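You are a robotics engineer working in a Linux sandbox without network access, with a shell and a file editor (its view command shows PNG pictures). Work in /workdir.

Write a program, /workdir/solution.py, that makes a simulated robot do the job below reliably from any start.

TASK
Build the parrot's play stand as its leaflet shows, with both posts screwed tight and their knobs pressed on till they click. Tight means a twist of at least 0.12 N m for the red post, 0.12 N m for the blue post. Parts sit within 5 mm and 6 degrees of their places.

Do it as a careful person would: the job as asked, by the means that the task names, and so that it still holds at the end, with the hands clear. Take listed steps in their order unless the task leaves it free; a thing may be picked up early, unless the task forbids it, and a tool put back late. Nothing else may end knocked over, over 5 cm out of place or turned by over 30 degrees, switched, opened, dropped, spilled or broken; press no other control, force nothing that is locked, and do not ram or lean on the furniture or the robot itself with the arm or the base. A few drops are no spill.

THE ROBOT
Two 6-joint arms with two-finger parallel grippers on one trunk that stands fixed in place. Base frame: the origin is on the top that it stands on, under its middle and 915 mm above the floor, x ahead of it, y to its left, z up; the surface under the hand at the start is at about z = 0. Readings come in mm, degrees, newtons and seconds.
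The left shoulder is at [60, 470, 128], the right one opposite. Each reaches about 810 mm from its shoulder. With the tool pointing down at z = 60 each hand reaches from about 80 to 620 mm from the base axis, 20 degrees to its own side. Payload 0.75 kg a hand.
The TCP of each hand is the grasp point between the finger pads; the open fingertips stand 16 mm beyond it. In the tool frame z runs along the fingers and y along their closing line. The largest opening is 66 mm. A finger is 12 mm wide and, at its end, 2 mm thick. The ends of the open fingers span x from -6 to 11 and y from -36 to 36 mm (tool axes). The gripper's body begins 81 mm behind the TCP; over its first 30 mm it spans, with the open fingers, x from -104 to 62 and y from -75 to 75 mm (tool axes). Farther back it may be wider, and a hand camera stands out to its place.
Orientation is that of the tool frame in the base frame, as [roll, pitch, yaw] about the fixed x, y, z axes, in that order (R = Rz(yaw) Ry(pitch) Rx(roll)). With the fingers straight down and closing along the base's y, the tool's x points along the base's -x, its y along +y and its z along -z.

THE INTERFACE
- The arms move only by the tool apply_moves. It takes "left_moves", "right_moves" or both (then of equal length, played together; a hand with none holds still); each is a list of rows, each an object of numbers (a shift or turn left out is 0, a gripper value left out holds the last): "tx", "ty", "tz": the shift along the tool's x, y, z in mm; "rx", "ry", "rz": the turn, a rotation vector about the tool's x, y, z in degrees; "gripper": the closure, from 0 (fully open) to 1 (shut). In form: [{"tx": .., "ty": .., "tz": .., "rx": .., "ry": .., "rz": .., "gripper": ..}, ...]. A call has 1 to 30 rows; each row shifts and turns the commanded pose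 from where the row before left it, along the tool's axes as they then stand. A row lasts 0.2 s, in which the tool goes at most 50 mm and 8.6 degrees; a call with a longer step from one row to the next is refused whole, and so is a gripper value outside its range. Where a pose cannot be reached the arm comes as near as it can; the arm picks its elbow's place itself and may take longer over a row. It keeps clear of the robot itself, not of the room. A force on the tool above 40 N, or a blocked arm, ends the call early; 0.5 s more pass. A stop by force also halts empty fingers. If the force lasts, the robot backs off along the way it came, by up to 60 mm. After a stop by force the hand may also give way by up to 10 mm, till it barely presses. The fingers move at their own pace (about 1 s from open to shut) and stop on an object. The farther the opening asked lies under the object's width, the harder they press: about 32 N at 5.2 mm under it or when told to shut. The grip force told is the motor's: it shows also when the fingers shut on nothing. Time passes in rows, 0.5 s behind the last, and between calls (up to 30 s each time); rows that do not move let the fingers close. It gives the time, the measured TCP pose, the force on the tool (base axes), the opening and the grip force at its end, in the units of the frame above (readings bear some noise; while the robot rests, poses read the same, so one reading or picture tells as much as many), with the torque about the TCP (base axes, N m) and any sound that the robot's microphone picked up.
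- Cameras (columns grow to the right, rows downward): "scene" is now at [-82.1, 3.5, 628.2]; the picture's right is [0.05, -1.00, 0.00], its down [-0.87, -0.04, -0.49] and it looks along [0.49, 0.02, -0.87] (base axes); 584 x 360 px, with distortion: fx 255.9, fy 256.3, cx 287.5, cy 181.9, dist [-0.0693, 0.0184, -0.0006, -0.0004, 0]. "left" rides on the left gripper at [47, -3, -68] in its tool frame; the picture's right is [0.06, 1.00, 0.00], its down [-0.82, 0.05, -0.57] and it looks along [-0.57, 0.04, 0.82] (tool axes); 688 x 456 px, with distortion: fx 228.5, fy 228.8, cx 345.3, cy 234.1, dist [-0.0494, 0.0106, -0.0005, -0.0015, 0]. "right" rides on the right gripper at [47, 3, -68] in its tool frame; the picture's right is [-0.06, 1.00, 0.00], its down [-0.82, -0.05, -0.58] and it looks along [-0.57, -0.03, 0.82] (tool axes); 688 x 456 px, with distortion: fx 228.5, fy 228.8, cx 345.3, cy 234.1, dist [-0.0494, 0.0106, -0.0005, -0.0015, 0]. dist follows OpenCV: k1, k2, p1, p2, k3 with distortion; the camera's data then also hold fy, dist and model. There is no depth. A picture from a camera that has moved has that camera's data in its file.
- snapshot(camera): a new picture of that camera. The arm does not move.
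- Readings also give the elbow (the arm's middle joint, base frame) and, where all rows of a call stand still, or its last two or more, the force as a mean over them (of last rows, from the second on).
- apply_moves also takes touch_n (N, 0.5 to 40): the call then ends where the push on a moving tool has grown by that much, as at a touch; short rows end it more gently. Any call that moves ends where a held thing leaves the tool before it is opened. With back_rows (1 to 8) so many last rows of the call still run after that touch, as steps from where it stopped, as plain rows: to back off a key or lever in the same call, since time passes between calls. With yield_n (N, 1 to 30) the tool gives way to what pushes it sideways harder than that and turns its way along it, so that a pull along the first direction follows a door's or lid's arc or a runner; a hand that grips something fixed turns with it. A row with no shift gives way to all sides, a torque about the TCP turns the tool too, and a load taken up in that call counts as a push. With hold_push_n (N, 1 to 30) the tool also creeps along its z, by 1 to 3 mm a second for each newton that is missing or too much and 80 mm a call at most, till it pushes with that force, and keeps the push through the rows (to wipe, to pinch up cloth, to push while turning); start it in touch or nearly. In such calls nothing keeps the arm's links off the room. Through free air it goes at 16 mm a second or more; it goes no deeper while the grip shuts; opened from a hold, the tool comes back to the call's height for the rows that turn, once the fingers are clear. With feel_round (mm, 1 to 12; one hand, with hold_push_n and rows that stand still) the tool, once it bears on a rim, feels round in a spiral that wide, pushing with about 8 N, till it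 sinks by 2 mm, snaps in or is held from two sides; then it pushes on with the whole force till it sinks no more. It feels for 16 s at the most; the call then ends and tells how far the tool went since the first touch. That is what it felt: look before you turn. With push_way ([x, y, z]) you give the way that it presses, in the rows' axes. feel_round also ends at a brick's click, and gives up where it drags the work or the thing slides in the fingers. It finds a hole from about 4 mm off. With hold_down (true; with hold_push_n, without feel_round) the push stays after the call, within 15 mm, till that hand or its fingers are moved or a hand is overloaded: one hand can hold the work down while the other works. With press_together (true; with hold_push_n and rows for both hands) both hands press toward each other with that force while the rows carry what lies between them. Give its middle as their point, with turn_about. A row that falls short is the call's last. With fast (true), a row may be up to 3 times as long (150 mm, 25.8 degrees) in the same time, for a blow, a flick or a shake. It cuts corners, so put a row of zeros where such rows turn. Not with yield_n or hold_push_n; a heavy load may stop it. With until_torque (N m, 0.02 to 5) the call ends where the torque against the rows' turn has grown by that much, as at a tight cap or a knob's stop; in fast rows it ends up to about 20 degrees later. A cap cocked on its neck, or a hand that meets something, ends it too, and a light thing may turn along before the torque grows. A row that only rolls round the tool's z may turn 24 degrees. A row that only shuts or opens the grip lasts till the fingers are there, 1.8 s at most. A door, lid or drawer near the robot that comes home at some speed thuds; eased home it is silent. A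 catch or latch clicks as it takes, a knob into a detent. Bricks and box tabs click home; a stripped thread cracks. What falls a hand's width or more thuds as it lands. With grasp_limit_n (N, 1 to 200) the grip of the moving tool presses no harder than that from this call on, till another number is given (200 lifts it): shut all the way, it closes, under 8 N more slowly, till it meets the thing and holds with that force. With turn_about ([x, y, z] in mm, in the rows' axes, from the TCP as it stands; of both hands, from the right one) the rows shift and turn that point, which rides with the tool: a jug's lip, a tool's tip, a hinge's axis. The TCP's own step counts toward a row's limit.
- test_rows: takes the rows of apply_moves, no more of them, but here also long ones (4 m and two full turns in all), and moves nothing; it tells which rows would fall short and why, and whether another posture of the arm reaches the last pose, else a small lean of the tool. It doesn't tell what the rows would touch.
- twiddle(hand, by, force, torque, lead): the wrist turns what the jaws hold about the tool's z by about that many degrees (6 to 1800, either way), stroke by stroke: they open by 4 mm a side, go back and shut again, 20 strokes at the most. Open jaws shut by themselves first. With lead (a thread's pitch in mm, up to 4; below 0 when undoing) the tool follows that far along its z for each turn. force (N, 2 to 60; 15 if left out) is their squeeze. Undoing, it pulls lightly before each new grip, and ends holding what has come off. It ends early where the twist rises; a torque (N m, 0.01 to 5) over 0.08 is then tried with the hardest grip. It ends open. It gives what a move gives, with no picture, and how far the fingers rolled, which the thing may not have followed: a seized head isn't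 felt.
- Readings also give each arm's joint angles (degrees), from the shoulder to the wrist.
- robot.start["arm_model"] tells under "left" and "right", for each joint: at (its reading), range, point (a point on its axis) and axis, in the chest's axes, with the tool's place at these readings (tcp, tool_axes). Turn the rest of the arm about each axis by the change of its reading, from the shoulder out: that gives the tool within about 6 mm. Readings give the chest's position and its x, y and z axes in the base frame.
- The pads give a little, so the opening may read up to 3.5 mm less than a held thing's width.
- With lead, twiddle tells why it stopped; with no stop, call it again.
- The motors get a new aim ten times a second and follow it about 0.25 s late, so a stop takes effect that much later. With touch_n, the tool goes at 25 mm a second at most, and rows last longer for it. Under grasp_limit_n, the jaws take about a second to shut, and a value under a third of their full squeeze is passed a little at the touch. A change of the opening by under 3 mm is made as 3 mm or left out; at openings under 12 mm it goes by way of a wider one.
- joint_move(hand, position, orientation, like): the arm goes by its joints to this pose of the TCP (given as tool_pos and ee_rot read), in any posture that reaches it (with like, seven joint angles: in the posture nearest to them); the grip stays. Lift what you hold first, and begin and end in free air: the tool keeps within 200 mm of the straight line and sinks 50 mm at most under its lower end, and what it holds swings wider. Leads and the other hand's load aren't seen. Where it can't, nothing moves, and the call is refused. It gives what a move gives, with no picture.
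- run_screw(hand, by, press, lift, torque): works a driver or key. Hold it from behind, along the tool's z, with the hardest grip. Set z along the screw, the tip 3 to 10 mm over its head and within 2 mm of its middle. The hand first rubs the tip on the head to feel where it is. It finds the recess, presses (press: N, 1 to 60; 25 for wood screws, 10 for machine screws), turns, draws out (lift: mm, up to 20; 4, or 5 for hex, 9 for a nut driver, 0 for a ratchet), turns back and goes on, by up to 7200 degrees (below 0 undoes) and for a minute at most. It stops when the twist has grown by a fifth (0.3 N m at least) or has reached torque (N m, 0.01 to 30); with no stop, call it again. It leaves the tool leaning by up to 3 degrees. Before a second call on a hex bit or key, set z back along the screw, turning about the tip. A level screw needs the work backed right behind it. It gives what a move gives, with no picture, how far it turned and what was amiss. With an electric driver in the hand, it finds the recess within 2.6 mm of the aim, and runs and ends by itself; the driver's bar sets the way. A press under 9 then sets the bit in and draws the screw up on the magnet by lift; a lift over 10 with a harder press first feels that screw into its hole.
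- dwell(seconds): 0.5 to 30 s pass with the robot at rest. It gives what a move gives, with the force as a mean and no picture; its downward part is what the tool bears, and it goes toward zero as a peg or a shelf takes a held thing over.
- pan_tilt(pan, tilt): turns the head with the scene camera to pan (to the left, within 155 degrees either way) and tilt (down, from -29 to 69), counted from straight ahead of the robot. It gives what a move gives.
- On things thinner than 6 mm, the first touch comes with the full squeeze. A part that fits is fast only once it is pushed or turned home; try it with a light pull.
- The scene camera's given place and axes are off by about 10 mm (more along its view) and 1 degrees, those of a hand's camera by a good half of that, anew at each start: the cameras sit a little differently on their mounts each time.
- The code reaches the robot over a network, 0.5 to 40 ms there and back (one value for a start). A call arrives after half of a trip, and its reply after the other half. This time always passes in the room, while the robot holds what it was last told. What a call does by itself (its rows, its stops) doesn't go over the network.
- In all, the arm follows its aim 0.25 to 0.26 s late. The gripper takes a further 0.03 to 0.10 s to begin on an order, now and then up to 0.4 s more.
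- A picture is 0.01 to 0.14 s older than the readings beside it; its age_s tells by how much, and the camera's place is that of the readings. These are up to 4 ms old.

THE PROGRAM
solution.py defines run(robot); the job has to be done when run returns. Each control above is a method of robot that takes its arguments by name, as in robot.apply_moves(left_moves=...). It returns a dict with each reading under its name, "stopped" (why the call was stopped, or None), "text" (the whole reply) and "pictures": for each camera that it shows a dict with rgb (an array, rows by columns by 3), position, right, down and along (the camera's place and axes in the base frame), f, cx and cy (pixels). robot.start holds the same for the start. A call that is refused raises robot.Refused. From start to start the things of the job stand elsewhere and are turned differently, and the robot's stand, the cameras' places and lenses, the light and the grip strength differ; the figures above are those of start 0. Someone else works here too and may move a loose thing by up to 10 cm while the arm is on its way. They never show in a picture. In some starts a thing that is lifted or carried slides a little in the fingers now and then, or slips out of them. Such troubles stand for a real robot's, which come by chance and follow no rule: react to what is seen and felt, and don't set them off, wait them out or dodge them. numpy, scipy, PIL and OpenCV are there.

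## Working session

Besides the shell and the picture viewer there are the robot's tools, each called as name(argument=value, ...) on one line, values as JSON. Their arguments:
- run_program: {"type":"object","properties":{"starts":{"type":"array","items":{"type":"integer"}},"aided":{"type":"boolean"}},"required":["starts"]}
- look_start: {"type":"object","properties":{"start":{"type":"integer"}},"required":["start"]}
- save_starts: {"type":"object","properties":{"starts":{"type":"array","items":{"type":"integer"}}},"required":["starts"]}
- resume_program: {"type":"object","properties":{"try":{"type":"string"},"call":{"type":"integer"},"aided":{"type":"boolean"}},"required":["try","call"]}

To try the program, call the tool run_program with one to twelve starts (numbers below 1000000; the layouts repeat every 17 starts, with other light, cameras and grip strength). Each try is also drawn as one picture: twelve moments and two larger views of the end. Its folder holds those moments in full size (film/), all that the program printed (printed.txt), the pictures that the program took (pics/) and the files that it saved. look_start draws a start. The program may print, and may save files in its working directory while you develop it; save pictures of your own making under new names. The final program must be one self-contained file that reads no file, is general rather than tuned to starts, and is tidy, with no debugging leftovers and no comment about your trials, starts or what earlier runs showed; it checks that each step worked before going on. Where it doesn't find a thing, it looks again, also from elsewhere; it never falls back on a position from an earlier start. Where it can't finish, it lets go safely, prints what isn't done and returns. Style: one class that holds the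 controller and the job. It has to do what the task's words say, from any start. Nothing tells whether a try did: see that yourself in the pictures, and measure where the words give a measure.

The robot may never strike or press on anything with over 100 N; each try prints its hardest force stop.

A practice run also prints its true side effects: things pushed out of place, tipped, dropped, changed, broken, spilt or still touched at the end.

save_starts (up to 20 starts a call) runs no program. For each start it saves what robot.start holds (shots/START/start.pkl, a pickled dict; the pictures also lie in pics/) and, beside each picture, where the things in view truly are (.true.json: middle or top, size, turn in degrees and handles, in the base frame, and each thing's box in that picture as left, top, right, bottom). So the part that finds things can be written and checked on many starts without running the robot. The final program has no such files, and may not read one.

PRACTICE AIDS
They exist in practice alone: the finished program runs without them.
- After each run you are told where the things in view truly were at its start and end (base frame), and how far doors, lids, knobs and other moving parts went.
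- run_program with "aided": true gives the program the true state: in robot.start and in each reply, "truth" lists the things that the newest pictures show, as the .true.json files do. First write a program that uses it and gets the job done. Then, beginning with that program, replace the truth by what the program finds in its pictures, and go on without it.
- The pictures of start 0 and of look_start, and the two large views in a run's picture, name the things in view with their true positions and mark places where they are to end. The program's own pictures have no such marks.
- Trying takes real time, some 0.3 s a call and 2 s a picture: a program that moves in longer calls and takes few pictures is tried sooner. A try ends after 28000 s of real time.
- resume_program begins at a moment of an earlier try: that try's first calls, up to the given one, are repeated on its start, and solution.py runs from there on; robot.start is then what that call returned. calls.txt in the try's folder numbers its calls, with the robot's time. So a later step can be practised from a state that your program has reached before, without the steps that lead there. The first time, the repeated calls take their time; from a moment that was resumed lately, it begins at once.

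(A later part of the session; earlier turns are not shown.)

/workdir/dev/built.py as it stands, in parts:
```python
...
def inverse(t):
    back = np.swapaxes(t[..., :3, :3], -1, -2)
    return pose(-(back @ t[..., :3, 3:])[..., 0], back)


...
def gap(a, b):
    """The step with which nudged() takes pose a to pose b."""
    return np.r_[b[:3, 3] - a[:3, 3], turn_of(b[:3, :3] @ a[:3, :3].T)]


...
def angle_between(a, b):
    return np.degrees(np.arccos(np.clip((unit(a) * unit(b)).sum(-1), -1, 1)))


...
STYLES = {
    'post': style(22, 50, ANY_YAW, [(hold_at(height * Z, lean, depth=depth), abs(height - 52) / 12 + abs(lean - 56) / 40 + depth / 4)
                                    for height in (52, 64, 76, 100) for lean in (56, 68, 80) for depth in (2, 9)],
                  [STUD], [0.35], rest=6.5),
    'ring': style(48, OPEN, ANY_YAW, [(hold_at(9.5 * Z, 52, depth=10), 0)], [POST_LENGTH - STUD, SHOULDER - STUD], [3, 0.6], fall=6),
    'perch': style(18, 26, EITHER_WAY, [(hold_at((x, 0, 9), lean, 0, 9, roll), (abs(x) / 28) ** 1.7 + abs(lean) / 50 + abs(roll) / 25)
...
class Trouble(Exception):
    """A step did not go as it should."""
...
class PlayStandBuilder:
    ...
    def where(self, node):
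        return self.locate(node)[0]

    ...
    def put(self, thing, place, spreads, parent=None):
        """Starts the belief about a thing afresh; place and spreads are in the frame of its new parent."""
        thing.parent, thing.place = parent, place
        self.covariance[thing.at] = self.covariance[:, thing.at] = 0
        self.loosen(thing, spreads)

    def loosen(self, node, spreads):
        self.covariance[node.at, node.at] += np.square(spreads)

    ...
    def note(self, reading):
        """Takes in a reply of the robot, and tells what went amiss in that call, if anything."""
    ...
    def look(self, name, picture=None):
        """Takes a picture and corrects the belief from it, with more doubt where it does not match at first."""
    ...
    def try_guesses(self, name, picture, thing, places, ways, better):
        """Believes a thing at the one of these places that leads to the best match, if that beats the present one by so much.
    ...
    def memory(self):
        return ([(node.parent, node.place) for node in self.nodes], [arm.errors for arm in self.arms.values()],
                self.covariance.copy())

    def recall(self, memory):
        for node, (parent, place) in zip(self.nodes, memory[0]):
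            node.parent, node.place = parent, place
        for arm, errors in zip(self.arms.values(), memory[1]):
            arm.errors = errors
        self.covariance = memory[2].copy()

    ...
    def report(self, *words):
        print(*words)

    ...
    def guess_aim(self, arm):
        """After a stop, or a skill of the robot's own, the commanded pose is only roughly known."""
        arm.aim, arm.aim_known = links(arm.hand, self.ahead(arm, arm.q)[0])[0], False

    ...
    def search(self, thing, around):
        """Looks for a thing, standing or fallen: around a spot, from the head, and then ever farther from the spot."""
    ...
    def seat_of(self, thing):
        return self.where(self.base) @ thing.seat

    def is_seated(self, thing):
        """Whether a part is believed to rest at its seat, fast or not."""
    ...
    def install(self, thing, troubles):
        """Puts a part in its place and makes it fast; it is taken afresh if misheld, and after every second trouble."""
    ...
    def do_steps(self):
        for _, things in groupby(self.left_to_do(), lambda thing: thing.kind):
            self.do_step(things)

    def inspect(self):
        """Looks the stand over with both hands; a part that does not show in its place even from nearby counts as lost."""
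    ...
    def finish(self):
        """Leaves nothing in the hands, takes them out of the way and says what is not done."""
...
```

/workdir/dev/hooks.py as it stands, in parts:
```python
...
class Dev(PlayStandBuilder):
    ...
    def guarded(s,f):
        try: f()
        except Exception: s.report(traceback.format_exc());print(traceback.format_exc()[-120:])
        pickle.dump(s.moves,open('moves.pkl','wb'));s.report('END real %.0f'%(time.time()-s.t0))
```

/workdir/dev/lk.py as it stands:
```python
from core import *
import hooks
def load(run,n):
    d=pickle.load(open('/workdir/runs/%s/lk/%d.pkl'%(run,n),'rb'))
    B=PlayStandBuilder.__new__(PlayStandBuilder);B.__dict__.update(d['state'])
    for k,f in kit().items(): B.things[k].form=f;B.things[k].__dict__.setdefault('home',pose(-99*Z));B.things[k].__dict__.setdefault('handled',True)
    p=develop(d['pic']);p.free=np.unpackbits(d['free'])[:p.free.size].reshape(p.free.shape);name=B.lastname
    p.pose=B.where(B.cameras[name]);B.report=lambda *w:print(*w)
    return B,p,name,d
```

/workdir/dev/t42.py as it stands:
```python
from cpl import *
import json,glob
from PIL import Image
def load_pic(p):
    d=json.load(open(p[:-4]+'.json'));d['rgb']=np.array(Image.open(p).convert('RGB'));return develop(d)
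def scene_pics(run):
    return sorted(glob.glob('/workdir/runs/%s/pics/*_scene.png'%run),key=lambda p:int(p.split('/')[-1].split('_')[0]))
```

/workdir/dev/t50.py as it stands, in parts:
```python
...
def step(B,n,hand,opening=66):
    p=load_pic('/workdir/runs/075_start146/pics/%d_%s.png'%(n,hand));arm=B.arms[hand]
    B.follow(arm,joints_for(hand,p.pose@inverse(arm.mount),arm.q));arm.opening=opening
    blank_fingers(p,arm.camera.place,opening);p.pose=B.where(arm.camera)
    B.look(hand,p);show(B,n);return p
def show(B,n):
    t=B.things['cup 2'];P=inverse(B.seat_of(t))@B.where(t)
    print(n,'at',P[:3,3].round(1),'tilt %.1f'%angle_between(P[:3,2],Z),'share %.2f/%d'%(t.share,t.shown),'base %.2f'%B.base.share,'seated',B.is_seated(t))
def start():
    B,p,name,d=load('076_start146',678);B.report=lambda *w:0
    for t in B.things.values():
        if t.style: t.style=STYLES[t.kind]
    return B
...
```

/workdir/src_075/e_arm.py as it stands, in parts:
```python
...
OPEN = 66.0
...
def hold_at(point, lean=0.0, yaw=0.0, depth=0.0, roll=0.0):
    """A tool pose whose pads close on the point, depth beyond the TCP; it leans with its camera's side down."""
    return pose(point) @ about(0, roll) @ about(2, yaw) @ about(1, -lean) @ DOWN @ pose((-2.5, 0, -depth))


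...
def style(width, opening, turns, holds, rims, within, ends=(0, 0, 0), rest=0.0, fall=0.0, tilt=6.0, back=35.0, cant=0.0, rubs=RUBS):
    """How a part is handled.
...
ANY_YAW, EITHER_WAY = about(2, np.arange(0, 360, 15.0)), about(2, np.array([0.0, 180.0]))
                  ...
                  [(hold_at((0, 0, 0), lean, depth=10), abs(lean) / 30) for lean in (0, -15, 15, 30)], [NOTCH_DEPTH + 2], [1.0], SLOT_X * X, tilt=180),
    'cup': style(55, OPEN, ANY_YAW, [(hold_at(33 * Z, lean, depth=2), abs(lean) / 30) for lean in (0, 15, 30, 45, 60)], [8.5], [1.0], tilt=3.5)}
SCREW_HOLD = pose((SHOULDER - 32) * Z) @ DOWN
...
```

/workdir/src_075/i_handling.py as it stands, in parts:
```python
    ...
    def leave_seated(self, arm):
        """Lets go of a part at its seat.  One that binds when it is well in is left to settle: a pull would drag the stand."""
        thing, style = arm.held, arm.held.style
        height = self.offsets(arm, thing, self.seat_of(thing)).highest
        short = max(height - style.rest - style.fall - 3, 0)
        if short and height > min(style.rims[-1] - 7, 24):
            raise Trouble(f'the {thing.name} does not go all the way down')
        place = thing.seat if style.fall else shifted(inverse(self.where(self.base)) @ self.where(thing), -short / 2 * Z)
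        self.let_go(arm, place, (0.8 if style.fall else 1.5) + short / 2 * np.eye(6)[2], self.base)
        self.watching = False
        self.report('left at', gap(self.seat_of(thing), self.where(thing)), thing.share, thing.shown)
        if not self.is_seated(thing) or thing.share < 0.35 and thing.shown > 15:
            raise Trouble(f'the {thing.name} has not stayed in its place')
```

```bash
cd /workdir; cat dev/build.py; echo -----; cat dev/dev_solution.py; echo -----; cat dev/final.py; echo ----; cat dev/core.py | head -30; ls runs/076_start146/cp | sort -n | tail -8; grep CHECKPOINT runs/076_start146/out.txt | tail -8; tail -25 runs/075_start146/calls.txt
```

```text
import glob
def build():
    s=''.join(open(f).read() for f in sorted(glob.glob('/workdir/src/[a-z]_*.py')))
    open('/workdir/dev/built.py','w').write(s)
    return s
if __name__=='__main__': build()
-----
import sys; sys.path.insert(0,'/workdir/dev')
from hooks import *
def run(robot):
    B=Dev(robot);B.limit=1300;B.most_troubles=9
    B.guarded(B.run)
-----
"""Writes the self-contained program (no reports, no checkpoints) to the given path."""
import re,sys
sys.path.insert(0,'/workdir/dev')
from build import build
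s=build()
s=re.sub(r"\n    def report\(self.*\n.*\n","",s)
out=[]
for l in s.split('\n'):
    if re.match(r"\s*self\.(report|checkpoint)\(",l):
        continue
    out.append(l)
s='\n'.join(out).rstrip()+'\n\n\ndef run(robot):\n    PlayStandBuilder(robot).run()\n'
open(sys.argv[1],'w').write(s);compile(s,'s','exec')
----
import sys,os,pickle,json,time
sys.path.insert(0,'/workdir/dev')
if not os.environ.get('NOBUILD'):
    from build import build; build()
from built import *
np.set_printoptions(precision=2,suppress=True,linewidth=170)
def overlay(B,pic,name,scale=1.5,crop=None,label=None):
    im=cv2.resize(np.clip(pic.rgb,0,255).astype(np.uint8)[:,:,::-1],None,fx=scale,fy=scale,interpolation=cv2.INTER_CUBIC)
    sp=np.vstack([B.arm_spheres(a) for h,a in B.arms.items() if h!=name])
    if B.known():
        m=visible_marks(pic,[(t.form,B.where(t)) for t in B.known()],sp)
        if len(m.points):
            g=np.maximum(0.4*length(m.slopes),1);off,f=find_edges(pic,m,2*g)
            for p,ok in zip(m.pixels,f&(np.abs(off)<1.1*g)):
                cv2.circle(im,tuple(np.rint(((p+.5)*scale-.5)*16).astype(int)),15,(0,255,0) if ok else (255,0,255),-1,cv2.LINE_AA,4)
    if crop: im=im[int(crop[1]*scale):int(crop[3]*scale),int(crop[0]*scale):int(crop[2]*scale)].copy()
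    if label: cv2.putText(im,label,(5,20),0,0.6,(0,255,255),2)
    return im
def tile(ims,cols,out='/workdir/dev/c.png'):
    h=max(i.shape[0] for i in ims);w=max(i.shape[1] for i in ims)
    ims=[cv2.copyMakeBorder(i,0,h-i.shape[0],0,w-i.shape[1],0) for i in ims]
    while len(ims)%cols: ims.append(ims[0]*0)
    cv2.imwrite(out,np.vstack([np.hstack(ims[i:i+cols]) for i in range(0,len(ims),cols)]))
def truth_poses(truth):
    out={};n={}
    for t in truth:
        k=t['name'].replace('play stand ','').replace(' chew','').replace('ladder ','').replace('treat ','');x,y,z=t['centre']
        if k in('side','rung','cup'): n[k]=n.get(k,0)+1;k+=' %d'%n[k]
        out[k]=flat(x,y,12.3 if 'rung' in k else t['foot_top_z'][0],t['yaw']+(90 if 'rung' in k else 0))
    return out
582.pkl
594.pkl
608.pkl
620.pkl
634.pkl
644.pkl
664.pkl
678.pkl
 582   795 CHECKPOINT hover real 1180
 594   807 CHECKPOINT DONE rung 3 real 1204
 608   828 CHECKPOINT hover real 1231
 620   840 CHECKPOINT DONE rung 4 real 1254
 634   862 CHECKPOINT hover real 1281
 644   869 CHECKPOINT DONE cup 1 real 1295
 664   901 CHECKPOINT hover real 1340
 678   914 CHECKPOINT DONE cup 2 real 1363
660 881.9 s snapshot
661 883.1 s apply_moves
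662 883.2 s snapshot
663 884.7 s apply_moves
664 884.7 s snapshot
665 886.0 s apply_moves
666 886.0 s snapshot
667 887.3 s apply_moves
668 887.3 s snapshot
669 888.6 s apply_moves
670 888.6 s snapshot
671 890.2 s apply_moves
672 891.5 s apply_moves
673 891.5 s snapshot
674 897.4 s apply_moves
675 897.4 s snapshot
676 900.3 s apply_moves
677 900.3 s snapshot
678 903.8 s apply_moves
679 907.3 s apply_moves
680 907.3 s snapshot
681 911.1 s apply_moves
682 914.3 s apply_moves
683 914.3 s snapshot
684 917.7 s apply_moves
```

```bash
cd /workdir; python3 - <<'E'
import re
p='src/e_arm.py';s=open(p).read()
old="""    'cup': style(55, OPEN, ANY_YAW, [(hold_at(33 * Z, lean, depth=2), abs(lean) / 30) for lean in (0, 15, 30, 45, 60)], [8.5], [1.0], tilt=3.5)}"""
new="""    'cup': style(55, OPEN, ANY_YAW, [(hold_at(33 * Z, lean, depth=2), max(lean / 30, lean / 2 - 14)) for lean in (0, 15, 30, 45, 60)],
                 [8.5], [1.0], tilt=3.5)}"""
assert old in s;open(p,'w').write(s.replace(old,new))
p='src/i_handling.py';s=open(p).read()
old="""        self.watching = False
        self.report('left at',"""
new="""        self.watching = False
        if thing.kind == 'cup' and thing.share < 0.65:  # it may have caught on its holder's rim
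            self.try_guesses(arm.hand, self.look(arm.hand), thing, [thing.place], np.diag([2, 2, 3, 4, 4, 0]), 0.15 * thing.shown)
        self.report('left at',"""
assert old in s;open(p,'w').write(s.replace(old,new))
E
python3 dev/build.py; ls runs/075_start146; ls runs/075_start146/pics | tail -30 | tr '\n' ' '; grep -c snapshot runs/075_start146/calls.txt; cat runs/075_start146/printed.txt; head -3 runs/075_start146/calls.txt; sed -n 630,660p runs/075_start146/calls.txt
```

```text
calls.txt
film
film.png
pics
printed.txt
solution.py
692_right.json 692_right.png 694_right.json 694_right.png 697_right.json 697_right.png 700_right.json 700_right.png 701_right.json 701_right.png 703_right.json 703_right.png 705_right.json 705_right.png 707_right.json 707_right.png 709_right.json 709_right.png 711_right.json 711_right.png 714_right.json 714_right.png 716_right.json 716_right.png 718_right.json 718_right.png 721_left.json 721_left.png 725_right.json 725_right.png 339
Trouble with the cup 2: the cup 2 has not stayed in its place
The play stand is built.
1 0.8 s joint_move
2 2.7 s apply_moves
3 3.4 s joint_move
630 844.1 s apply_moves
631 844.1 s snapshot
632 844.5 s snapshot
633 846.0 s apply_moves
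634 846.0 s snapshot
635 847.3 s apply_moves
636 847.3 s snapshot
637 848.6 s apply_moves
638 848.7 s snapshot
639 849.8 s apply_moves
640 851.1 s apply_moves
641 851.1 s snapshot
642 851.4 s snapshot
643 856.6 s apply_moves
644 862.4 s apply_moves
645 863.3 s apply_moves
646 863.3 s snapshot
647 863.5 s snapshot
648 865.1 s apply_moves
649 865.1 s snapshot
650 867.0 s apply_moves
651 867.0 s snapshot
652 868.2 s apply_moves
653 868.2 s snapshot
654 869.7 s apply_moves
655 871.2 s apply_moves
656 871.2 s snapshot
657 880.8 s apply_moves
658 881.5 s apply_moves
659 881.5 s snapshot
660 881.9 s snapshot
```

```bash
cd /workdir/dev; cat > t51.py <<'E'
from lk import *
import glob,re
from multiprocessing import Pool
def job(f):
    run=f.split('/')[-2];L=open(f).read().split('\n');last=None;o=[]
    for l in L:
        if 'left at' in l: last=int(l.split()[0])
        m=re.search(r'CHECKPOINT DONE (cup .) real',l)
        if m and os.path.exists('/workdir/runs/%s/lk/%d.pkl'%(run,last)):
            B,p,name,d=load(run,last);B.report=lambda *w:0
            for t in B.things.values():
                if t.style: t.style=STYLES[t.kind]
            t=B.things[m.group(1)];B.look(name,p)
            def st():
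                P=inverse(B.seat_of(t))@B.where(t);return 'z %.1f tilt %.1f share %.2f/%d %s'%(P[2,3],angle_between(P[:3,2],Z),t.share,t.shown,B.is_seated(t))
            a=st();mem=B.memory();sh=t.share
            B.try_guesses(name,p,t,[t.place],np.diag([2,2,3,4,4,0]),0.15*t.shown);b=st()
            B.recall(mem);B.loosen(t,(2,2,3,4,4,0));B.look(name,p)
            o.append('%s %s | %s | %s | %s'%(run,t.name,a,b,st()))
    return o
if __name__=='__main__':
    with Pool(2) as P:
        for o in P.imap(job,sorted(glob.glob('/workdir/runs/07[36]*/out.txt')+glob.glob('/workdir/runs/06[79]*/out.txt'))):
            for l in o: print(l,flush=True)
E
python3 t51.py
cat > t52.py <<'E'
from t50 import *
B=start();t=B.things['cup 2'];p=step(B,714,'right')
B.try_guesses('right',p,t,[t.place],np.diag([2,2,3,4,4,0]),0.15*t.shown);show(B,'again')
B.loosen(t,(1.5,1.5,0,0,0,0))
for n in (716,718): step(B,n,'right')
E
python3 t52.py
```

```text
067_start103 cup 1 | z 1.1 tilt 0.5 share 0.84/106 True | z 1.1 tilt 0.5 share 0.84/106 True | z 1.3 tilt 0.6 share 0.83/106 True
067_start103 cup 2 | z 0.0 tilt 1.0 share 0.87/68 True | z 0.0 tilt 1.2 share 0.96/68 True | z -0.0 tilt 1.2 share 0.96/68 True
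067_start104 cup 1 | z 1.4 tilt 0.2 share 0.83/109 True | z 1.4 tilt 0.2 share 0.83/109 True | z 1.5 tilt 0.3 share 0.82/109 True
067_start104 cup 2 | z 1.1 tilt 1.3 share 0.82/120 True | z 1.1 tilt 1.3 share 0.82/120 True | z 1.2 tilt 1.4 share 0.82/120 True
067_start105 cup 1 | z 0.6 tilt 0.1 share 0.80/109 True | z 0.6 tilt 0.1 share 0.80/109 True | z 0.7 tilt 0.1 share 0.80/109 True
067_start105 cup 2 | z -0.6 tilt 0.9 share 0.89/65 True | z -0.6 tilt 0.9 share 0.89/65 True | z -0.6 tilt 1.1 share 0.95/65 True
067_start106 cup 1 | z 0.1 tilt 0.9 share 0.76/84 True | z 0.9 tilt 0.7 share 0.87/85 True | z 1.0 tilt 0.6 share 0.86/85 True
067_start106 cup 2 | z 0.5 tilt 0.1 share 0.86/95 True | z 0.5 tilt 0.1 share 0.86/95 True | z 0.7 tilt 0.2 share 0.85/95 True
067_start107 cup 1 | z 0.8 tilt 0.4 share 0.85/101 True | z 0.8 tilt 0.4 share 0.85/101 True | z 1.0 tilt 0.5 share 0.85/101 True
067_start107 cup 2 | z 1.4 tilt 0.5 share 0.79/107 True | z 1.4 tilt 0.5 share 0.79/107 True | z 1.6 tilt 0.6 share 0.78/107 True
067_start108 cup 1 | z 0.6 tilt 0.7 share 0.74/113 True | z 0.6 tilt 0.7 share 0.74/113 True | z 0.7 tilt 0.7 share 0.76/113 True
067_start108 cup 2 | z -0.3 tilt 1.3 share 0.97/66 True | z -0.3 tilt 1.3 share 0.97/66 True | z -0.0 tilt 1.3 share 0.96/66 True
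067_start109 cup 1 | z 1.3 tilt 0.5 share 0.79/117 True | z 1.3 tilt 0.5 share 0.79/117 True | z 1.5 tilt 0.7 share 0.79/115 True
067_start109 cup 2 | z 2.2 tilt 0.7 share 0.81/109 True | z 2.2 tilt 0.7 share 0.81/109 True | z 2.5 tilt 0.7 share 0.81/108 True
067_start110 cup 1 | z 2.1 tilt 1.4 share 0.79/120 True | z 2.1 tilt 1.4 share 0.79/120 True | z 2.4 tilt 1.5 share 0.76/120 True
067_start110 cup 2 | z -0.0 tilt 1.5 share 0.78/112 True | z -0.0 tilt 1.5 share 0.78/112 True | z -0.9 tilt 1.7 share 0.84/113 True
067_start111 cup 1 | z 1.1 tilt 0.5 share 0.81/103 True | z 1.1 tilt 0.5 share 0.81/103 True | z 1.6 tilt 0.6 share 0.79/103 True
067_start111 cup 2 | z -0.9 tilt 1.8 share 0.82/109 True | z -0.9 tilt 1.8 share 0.82/109 True | z -1.3 tilt 1.9 share 0.81/109 True
067_start112 cup 1 | z 0.3 tilt 0.4 share 0.83/101 True | z 0.3 tilt 0.4 share 0.83/101 True | z 0.4 tilt 0.5 share 0.85/101 True
067_start112 cup 2 | z 1.0 tilt 0.1 share 0.82/104 True | z 1.0 tilt 0.1 share 0.82/104 True | z 1.3 tilt 0.3 share 0.81/104 True
067_start113 cup 1 | z 0.7 tilt 0.6 share 0.74/106 True | z 0.7 tilt 0.6 share 0.74/106 True | z 0.7 tilt 0.6 share 0.75/106 True
067_start113 cup 2 | z 2.3 tilt 0.6 share 0.78/110 True | z 2.3 tilt 0.6 share 0.78/110 True | z 2.6 tilt 0.5 share 0.77/110 True
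067_start114 cup 1 | z 0.6 tilt 0.3 share 0.78/105 True | z 0.6 tilt 0.3 share 0.78/105 True | z 0.8 tilt 0.3 share 0.76/105 True
067_start114 cup 2 | z -0.1 tilt 0.6 share 0.88/102 True | z -0.1 tilt 0.6 share 0.88/102 True | z -0.1 tilt 0.7 share 0.89/102 True
069_start105 cup 1 | z 1.4 tilt 0.9 share 0.79/110 True | z 1.4 tilt 0.9 share 0.79/110 True | z 1.8 tilt 1.1 share 0.79/112 True
069_start105 cup 2 | z -0.5 tilt 0.7 share 0.91/64 True | z -0.5 tilt 0.7 share 0.91/64 True | z -0.5 tilt 0.9 share 0.97/64 True
069_start110 cup 1 | z 1.8 tilt 0.4 share 0.76/118 True | z 1.8 tilt 0.4 share 0.76/118 True | z 2.1 tilt 0.5 share 0.77/118 True
069_start110 cup 2 | z 1.6 tilt 1.0 share 0.71/108 True | z 1.6 tilt 1.0 share 0.71/108 True | z 2.4 tilt 0.8 share 0.70/108 True
069_start115 cup 1 | z 1.3 tilt 0.5 share 0.78/103 True | z 1.3 tilt 0.5 share 0.78/103 True | z 1.2 tilt 0.5 share 0.78/103 True
069_start115 cup 2 | z 0.7 tilt 0.3 share 0.87/107 True | z 0.7 tilt 0.3 share 0.87/107 True | z 0.8 tilt 0.3 share 0.88/107 True
069_start116 cup 1 | z 0.3 tilt 0.6 share 0.77/108 True | z 0.3 tilt 0.6 share 0.77/108 True | z 0.3 tilt 0.6 share 0.79/108 True
069_start116 cup 2 | z -0.0 tilt 0.9 share 0.92/63 True | z -0.0 tilt 0.9 share 0.92/63 True | z 0.1 tilt 1.0 share 0.95/63 True
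069_start117 cup 1 | z 0.8 tilt 0.2 share 0.83/113 True | z 0.8 tilt 0.2 share 0.83/113 True | z 1.0 tilt 0.3 share 0.83/112 True
069_start117 cup 2 | z -0.3 tilt 0.9 share 0.90/67 True | z -0.3 tilt 0.9 share 0.90/67 True | z -0.2 tilt 0.5 share 0.87/67 True
069_start119 cup 1 | z -0.3 tilt 0.9 share 0.71/92 True | z -0.3 tilt 0.9 share 0.71/92 True | z 1.0 tilt 2.0 share 0.71/92 True
069_start119 cup 2 | z 0.6 tilt 0.7 share 0.82/103 True | z 0.6 tilt 0.7 share 0.82/103 True | z 0.9 tilt 0.7 share 0.82/103 True
073_start120 cup 1 | z 0.4 tilt 0.3 share 0.82/102 True | z 0.4 tilt 0.3 share 0.82/102 True | z 0.3 tilt 0.3 share 0.80/102 True
073_start120 cup 2 | z 0.2 tilt 0.5 share 0.89/102 True | z 0.2 tilt 0.5 share 0.89/102 True | z 0.4 tilt 0.4 share 0.87/102 True
073_start121 cup 1 | z -0.2 tilt 0.7 share 0.75/106 True | z -0.2 tilt 0.7 share 0.75/106 True | z -0.4 tilt 0.8 share 0.78/106 True
073_start121 cup 2 | z -0.2 tilt 0.3 share 0.99/67 True | z -0.2 tilt 0.3 share 0.99/67 True | z -0.2 tilt 0.3 share 0.99/67 True
073_start122 cup 1 | z 1.8 tilt 1.2 share 0.86/117 True | z 1.8 tilt 1.2 share 0.86/117 True | z 2.2 tilt 1.2 share 0.84/117 True
073_start122 cup 2 | z 0.7 tilt 0.6 share 0.76/110 True | z 0.7 tilt 0.6 share 0.76/110 True | z 1.2 tilt 1.0 share 0.78/110 True
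073_start123 cup 1 | z 0.4 tilt 0.8 share 0.89/87 True | z 0.4 tilt 0.8 share 0.89/87 True | z 1.0 tilt 0.8 share 0.86/87 True
073_start123 cup 2 | z 0.9 tilt 0.3 share 0.83/92 True | z 0.9 tilt 0.3 share 0.83/92 True | z 1.1 tilt 0.4 share 0.83/92 True
073_start124 cup 1 | z 0.8 tilt 0.4 share 0.86/105 True | z 0.8 tilt 0.4 share 0.86/105 True | z 1.1 tilt 0.5 share 0.85/105 True
073_start124 cup 2 | z 1.6 tilt 1.6 share 0.81/104 True | z 1.6 tilt 1.6 share 0.81/104 True | z 2.1 tilt 1.6 share 0.78/104 True
073_start125 cup 1 | z 0.8 tilt 0.6 share 0.88/120 True | z 0.8 tilt 0.6 share 0.88/120 True | z 1.0 tilt 0.7 share 0.88/120 True
073_start125 cup 2 | z 0.3 tilt 0.7 share 0.82/104 True | z 0.3 tilt 0.7 share 0.82/104 True | z 0.3 tilt 0.7 share 0.83/104 True
073_start126 cup 1 | z 0.9 tilt 0.6 share 0.75/106 True | z 0.9 tilt 0.6 share 0.75/106 True | z 1.0 tilt 0.6 share 0.75/106 True
073_start126 cup 2 | z -0.5 tilt 0.6 share 0.91/64 True | z -0.5 tilt 0.6 share 0.91/64 True | z -0.5 tilt 0.6 share 0.91/64 True
073_start127 cup 1 | z 1.0 tilt 0.8 share 0.71/105 True | z 1.0 tilt 0.8 share 0.71/105 True | z 1.3 tilt 1.0 share 0.71/104 True
073_start127 cup 2 | z -0.3 tilt 0.6 share 0.82/67 True | z -0.7 tilt 1.5 share 0.93/67 True | z -0.7 tilt 1.3 share 0.93/67 True
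073_start128 cup 1 | z 0.4 tilt 0.7 share 0.81/110 True | z 0.4 tilt 0.7 share 0.81/110 True | z 0.4 tilt 0.8 share 0.81/110 True
073_start128 cup 2 | z 0.9 tilt 0.5 share 0.78/102 True | z 0.9 tilt 0.5 share 0.78/102 True | z 1.2 tilt 0.6 share 0.77/102 True
073_start129 cup 1 | z 0.9 tilt 0.4 share 0.79/105 True | z 0.9 tilt 0.4 share 0.79/105 True | z 1.1 tilt 0.4 share 0.78/104 True
073_start129 cup 2 | z -0.0 tilt 1.2 share 0.92/66 True | z -0.0 tilt 1.2 share 0.92/66 True | z -0.1 tilt 1.3 share 0.90/66 True
073_start130 cup 1 | z 1.3 tilt 1.1 share 0.75/110 True | z 1.3 tilt 1.1 share 0.75/110 True | z 1.7 tilt 1.2 share 0.77/111 True
073_start130 cup 2 | z 1.5 tilt 0.2 share 0.84/109 True | z 1.5 tilt 0.2 share 0.84/109 True | z 1.6 tilt 0.3 share 0.84/109 True
073_start131 cup 1 | z 0.3 tilt 0.3 share 0.86/108 True | z 0.3 tilt 0.3 share 0.86/108 True | z 0.4 tilt 0.3 share 0.86/108 True
073_start131 cup 2 | z -1.5 tilt 0.2 share 0.91/107 True | z -1.5 tilt 0.2 share 0.91/107 True | z -1.8 tilt 0.2 share 0.87/108 True
076_start146 cup 1 | z 0.6 tilt 0.6 share 0.68/111 True | z 0.6 tilt 0.6 share 0.68/111 True | z 0.7 tilt 0.7 share 0.63/111 True
076_start146 cup 2 | z -0.4 tilt 1.2 share 0.89/63 True | z -0.4 tilt 1.2 share 0.89/63 True | z -0.0 tilt 1.1 share 0.93/63 True
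714 at [-0.4 -2.  -1.4] tilt 2.6 share 0.36/65 base 0.86 seated True
again at [-2.4  1.9  5.3] tilt 14.1 share 0.84/68 base 0.86 seated False
716 at [-5.3  1.2  5.1] tilt 14.0 share 0.92/90 base 0.87 seated False
718 at [-5.4  1.3  5.1] tilt 13.9 share 0.86/119 base 0.84 seated False
```

```bash
cd /workdir; python3 - <<'E'
p='src/i_handling.py';s=open(p).read()
old="""        if thing.kind == 'cup' and thing.share < 0.65:  # it may have caught on its holder's rim
"""
new="""        if thing.kind == 'cup':  # it may have caught on its holder's rim and tipped
"""
assert old in s;open(p,'w').write(s.replace(old,new))
E
python3 dev/build.py
cat > solution.py <<'E'
import sys; sys.path.insert(0,'/workdir/dev')
from hooks import *
def run(robot):
    B=Dev(robot,'/workdir/runs/076_start146/cp/678.pkl');B.limit=1300;B.most_troubles=9
    def go():
        B.note(robot.start)
        for a in B.arms.values(): B.guess_aim(a);a.closure=1-a.opening/OPEN
        t=B.things['cup 2'];B.put(t,t.seat,np.full(6,1.5),B.base);B.loosen(B.base,(3,3,0,0,0,1))
        B.look('right')
        B.try_guesses('right',B.look('right'),t,[t.place],np.diag([2,2,3,4,4,0]),0.15*t.shown)
        B.report('left at',gap(B.seat_of(t),B.where(t)),t.share,t.shown,B.is_seated(t))
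        try: B.install(t,[Trouble('x')])
        except Trouble as e: B.report('TROUBLE',e)
        B.do_steps();B.inspect();B.do_steps();B.finish()
    B.guarded(go)
E
```

```text
(no output)
```

resume_program(try="075_start146", call=673)

```text
start 146: the program ran to its end; ended at 942 s after 39 calls; force stops 0; side effects: none; picture: runs/077_start146/film.png
truly, at the start (base frame, mm): play stand base middle [261.0, -89.0, 18.0], turned -89.0 degrees; ladder side middle [364.0, -372.0, 72.0], turned -7.0 degrees; ladder side middle [424.0, -380.0, 72.0], turned -7.0 degrees; ladder rung middle [272.0, -306.0, 12.0], turned -97.0 degrees; ladder rung middle [264.0, -365.0, 12.0], turned -97.0 degrees; ladder rung middle [257.0, -425.0, 12.0], turned -97.0 degrees; ladder rung middle [249.0, -484.0, 12.0], turned -97.0 degrees; treat cup middle [190.0, 316.0, 22.0], turned -97.0 degrees; treat cup middle [179.0, 226.0, 22.0], turned -97.0 degrees; yellow chew ring middle [389.0, -496.0, 13.0], turned -97.0 degrees; green chew ring middle [257.0, 181.0, 13.0], turned -97.0 degrees; perch middle [254.0, 119.0, 14.0], turned -7.0 degrees; red post middle [362.0, 294.0, 111.0], turned -97.0 degrees; red knob middle [276.0, 315.0, 18.0], turned -97.0 degrees; blue post middle [353.0, 220.0, 111.0], turned -97.0 degrees; blue knob middle [268.0, 254.0, 18.0], turned -97.0 degrees
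truly, at the end (base frame, mm): play stand base middle [258.0, -87.0, 18.0], turned -90.0 degrees; ladder side middle [228.0, -42.0, 77.0], turned -90.0 degrees; ladder side middle [229.0, -132.0, 77.0], turned -90.0 degrees; ladder rung middle [212.0, -87.0, 80.0], turned 0.0 degrees; ladder rung middle [177.0, -87.0, 52.0], turned 0.0 degrees; ladder rung middle [281.0, -88.0, 136.0], turned 0.0 degrees; ladder rung middle [246.0, -87.0, 108.0], turned 0.0 degrees; treat cup middle [203.0, 14.0, 43.0], turned -126.0 degrees; treat cup middle [204.0, -189.0, 43.0], turned -50.0 degrees; yellow chew ring middle [330.0, 22.0, 34.0], turned -141.0 degrees; green chew ring middle [330.0, -194.0, 34.0], turned 169.0 degrees; perch middle [330.0, -87.0, 195.0], turned -90.0 degrees; red post middle [330.0, 21.0, 115.0], turned -77.0 degrees; red knob middle [330.0, 21.0, 218.0], turned -126.0 degrees; blue post middle [331.0, -195.0, 115.0], turned -115.0 degrees; blue knob middle [331.0, -195.0, 218.0], turned -154.0 degrees
The play stand is built.
```

```bash
cd /workdir; cat runs/077_start146/out.txt | cut -c1-200
```

```text
 679   892   look right [-0.04 -0.03 -0.54 -0.03  0.02  0.01] bb:87/118 bp:81/22 gr:3/27 s2:68/81 c2:35/65
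 680   892   look right [-0.01 -0.01 -0.03  0.01 -0.02  0.  ] bb:90/117 bp:86/22 gr:7/27 s2:67/81 c2:36/65
 680   892 left at [ 2.05  1.19  5.27 13.61 -3.79  0.09] 0.84 68.0 False
 683   899   look right [ 0.08 -0.15  1.87  0.05  0.08 -0.02] bb:85/279 rp:90/42 bp:97/35 rk:95/28 bk:95/48 gr:50/45 pp:93/146 s1:92/71 s2:88/76 r1:93/66 r2:91/68 r3:90/70 r4:48/71 c1:94/53 c2:72/89
 685   902   look right [-0.3   0.06 -1.19  0.02 -0.05 -0.03] bb:85/204 rp:84/57 gr:54/41 pp:87/97 s1:90/96 s2:85/133 r1:93/49 r2:97/70 r3:95/69 r4:95/68 c1:89/26 c2:84/119
 686   902   look scene [ 0.    0.    0.04  0.    0.   -0.  ] bb:67/159 rp:85/25 bp:92/24 yr:55/21 gr:51/21 pp:88/56 s1:71/44 s2:79/43 r1:65/37 r2:71/38 r3:65/38 r4:82/38 c1:97/34 c2:87/32
 686   902 scene bb:67/159
 686   902 way cup 2 0.05 right [ 2.5  0.  35. ]
 688   905   look scene [-0.01 -0.03  0.03  0.    0.    0.  ] bb:67/154 rp:86/25 yr:57/21 gr:48/21 pp:85/69 s1:70/44 s2:81/43 r1:65/37 r2:74/38 r3:63/38 r4:76/38 c1:98/34 c2:94/28
 688   905 scene bb:67/154
 689   905   look right [-0.05 -0.26  0.24  0.05 -0.02  0.03] bb:94/179 rp:91/61 bp:86/23 gr:39/55 pp:87/81 s1:85/80 s2:85/152 r1:93/30 r2:96/64 r3:91/60 r4:74/64 c2:82/111
 689   905 right bb:94/179
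 691   907   look right [-0.05  0.16 -0.24 -0.    0.01  0.04] bb:95/147 rp:85/28 gr:32/36 s1:91/64 s2:92/133 r2:96/59 r3:93/60 r4:88/62 c2:78/102
 691   907 at hand 0.78 102.0
 691   907   miss [0.11 0.07 0.12 0.07 0.14 0.12 1.26] 0.14
 693   909   look right [ 0.16 -0.33 -0.41 -0.   -0.06  0.1 ] bb:92/111 s1:86/38 s2:93/89 r2:89/47 r3:52/47 c2:54/87
 693   909   miss [ 0.17  0.1   0.11 -0.02 -0.13  0.09 -0.77] 0.2
 694   910 gripped cup 2 51.7 32.8
 696   912   look right [-0.13  0.16 -0.11 -0.09  0.06 -0.07] bb:96/126 gr:17/39 s1:75/49 s2:92/109 r2:93/44 r3:85/62 r4:76/59 c2:86/74
 696   912 in hand [ 0.2  -0.06 -2.49  0.07 -0.94  0.64]
 698   915   look right [ 0.1  -0.38  0.    0.07  0.01  0.  ] bb:97/123 bp:82/29 gr:32/67 s1:100/37 s2:86/61 r1:79/50 r2:88/70 r3:80/35 c2:94/74
 698   915 slid [ 0.09  0.   -0.06  0.26  0.33  0.  ] 0.95 74.0
 698   915 CHECKPOINT hover real 37
 699   915   look right [0.18 0.05 0.05 0.04 0.02 0.03] bb:74/124 bp:89/29 gr:33/67 s1:95/37 s2:59/61 r1:81/50 r2:90/70 r3:77/36 c2:94/74
 699   915   aim [-2.82 -4.14 -2.82 -4.14 -0.51 -0.2  14.49] 5.01
 701   917   look right [-0.03  0.06  0.46  0.07 -0.03 -0.01] bb:95/121 bp:79/24 gr:30/63 s1:96/29 s2:83/48 r1:73/47 r2:92/67 c2:94/74
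 701   917   aim [-0.35  0.02 -0.35  0.02 -1.09 -0.02  4.79] 0.35
 703   918   look right [-0.09 -0.07 -0.31 -0.01  0.02  0.02] bb:94/115 gr:30/55 s2:90/42 r1:70/47 r2:93/57 c2:93/74
 703   918 rim [ 0.04 -0.32  0.04 -0.32 -1.95  0.31 -2.23] -2.23
 705   920   look right [-0.01  0.02 -0.18  0.02  0.    0.  ] bb:94/114 gr:9/42 s2:82/40 r1:83/42 r2:93/48 c2:93/73
 705   920 rim [ 0.32 -0.4   0.32 -0.4  -0.2  -0.36 -3.  ] -3.0
 708   922   look right [-0.32 -0.25 -0.06 -0.09  0.03 -0.03] bb:93/163 bp:83/31 gr:27/57 s1:93/72 s2:84/72 r1:85/76 r2:92/73 r3:89/63 c2:85/101
 709   922   look right [ 0.01  0.03  0.05 -0.    0.01 -0.01] bb:93/163 bp:83/31 gr:29/57 s1:94/72 s2:83/72 r1:83/76 r2:92/73 r3:84/64 c2:84/101
 709   922 left at [  0.25  -0.3    0.37  -0.3    0.69 165.14] 0.84 101.0
 709   922 CHECKPOINT DONE cup 2 real 53
 713   931   look left [-0.12  0.6   1.41  0.02 -0.06 -0.09] bb:75/250 rp:77/47 bp:90/36 rk:87/27 yr:67/45 pp:90/116 s1:88/90 s2:79/66 r1:87/50 r2:74/49 r3:94/49 r4:84/49 c1:71/74 c2:75/36
 716   938   look right [-0.68 -1.    1.41  0.16 -0.09 -0.04] bb:90/246 rp:80/38 bp:94/50 bk:91/26 gr:65/41 pp:84/113 s1:96/69 s2:84/85 r1:92/52 r2:94/51 r3:90/51 r4:83/50 c1:87/40 c2:82/76
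 716   938 inspect {'base': 0.91, 'red post': 0.8, 'blue post': 0.95, 'red knob': 1.0, 'blue knob': 1.0, 'yellow ring': 0.68, 'perch': 0.9, 'side 1': 0.97, 'side 2': 0.85, 'rung 1': 0.92, 'rung 2': 0.
 717   942 END real 72
```

```bash
cd /workdir; python3 dev/build.py && python3 dev/final.py solution.py && python3 dev/lint.py solution.py; diff solution.py final_075.py; cd dev; timeout 560 python3 t45.py "[(146,261,-89,-89,450),(146,263,-76,-90,450),(146,240,-112,-90,450),(146,263,-76,0,450),(146,263,-76,-180,450),(146,263,-76,90,450),(146,265,-105,-105,450),(146,240,-112,-75,450),(146,263,-76,-45,450),(146,263,-76,-135,450)]" 2>&1 | tail -20; ls ../shots | head -40 | tr '\n' ' '
```

```text
unused def __init__ 794
attrs stored never loaded set()
classes ['Trouble', 'Blocked', 'Misheld', 'PlayStandBuilder']
long 165
740,741c740
<     'cup': style(55, OPEN, ANY_YAW, [(hold_at(33 * Z, lean, depth=2), max(lean / 30, lean / 2 - 14)) for lean in (0, 15, 30, 45, 60)],
<                  [8.5], [1.0], tilt=3.5)}
---
>     'cup': style(55, OPEN, ANY_YAW, [(hold_at(33 * Z, lean, depth=2), abs(lean) / 30) for lean in (0, 15, 30, 45, 60)], [8.5], [1.0], tilt=3.5)}
1855,1856d1853
<         if thing.kind == 'cup':  # it may have caught on its holder's rim and tipped
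<             self.try_guesses(arm.hand, self.look(arm.hand), thing, [thing.place], np.diag([2, 2, 3, 4, 4, 0]), 0.15 * thing.shown)
  File "/workdir/dev/t45.py", line 5, in job
    B=world(n)
  File "/workdir/dev/offline.py", line 6, in world
    B=PlayStandBuilder(Fake(n));B.surveying=False
                       ~~~~^^^
  File "/workdir/dev/offline.py", line 4, in __init__
    s.start=pickle.load(open('/workdir/shots/%d/start.pkl'%n,'rb'))
                        ~~~~^^^^^^^^^^^^^^^^^^^^^^^^^^^^^^^^^^^^^^
FileNotFoundError: [Errno 2] No such file or directory: '/workdir/shots/146/start.pkl'
"""

The above exception was the direct cause of the following exception:

Traceback (most recent call last):
  File "/workdir/dev/t45.py", line 31, in <module>
    for r in p.imap(job,J):
             ~~~~~~^^^^^^^
FileNotFoundError: [Errno 2] No such file or directory: '/workdir/shots/146/start.pkl'
0 1 10 11 12 13 14 15 16 2 3 4 5 5000 5001 5002 5003 5004 5005 5006 5007 5008 5009 5010 5011 5012 5013 5014 5015 5016 5017 5018 5019 5020 5021 5022 5023 5024 5025 5026 
```

```bash
cd /workdir/dev; timeout 570 python3 t45.py "[(10,261,-89,-89,450),(10,263,-76,-90,450),(10,240,-112,-90,450),(10,263,-76,0,450),(10,263,-76,-180,450),(10,263,-76,90,450),(10,265,-105,-105,450),(10,240,-112,-75,450),(10,263,-76,-45,450),(10,263,-76,-135,450)]" 2>&1 | tail -20
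```

```text
(261, -89, -89, 450) | blue knob inf -> 0 [231 -90  26] | cup 2 11 -> 0 [ 96 -60   0]
(263, -76, -90, 450) | green ring 9  | blue knob inf -> 0 [193 -76  26] | cup 2 11 -> 0 [96 64  0]
(240, -112, -90, 450) | blue knob inf -> 0 [ 170 -112   26] | cup 2 11 -> 0 [100  56   0]
(263, -76, 0, 450) | cup 2 15 -> 1 [  68 -100    0]
(263, -76, -180, 450)
(263, -76, 90, 450) | cup 1 inf -> 0 [ 96 -60   0]
(265, -105, -105, 450) | blue knob inf -> 0 [197 -87  26] | cup 2 10 -> 0 [140  56   0]
(240, -112, -75, 450) | green ring inf -> 11 [ 245 -111   26] | blue knob inf -> 0 [ 172 -130   26] | cup 2 10 -> 0 [160  56   0]
```

```bash
cd /workdir; cp solution.py final_078.py; rm -rf src_078; cp -r src src_078
```

```text
(no output)
```

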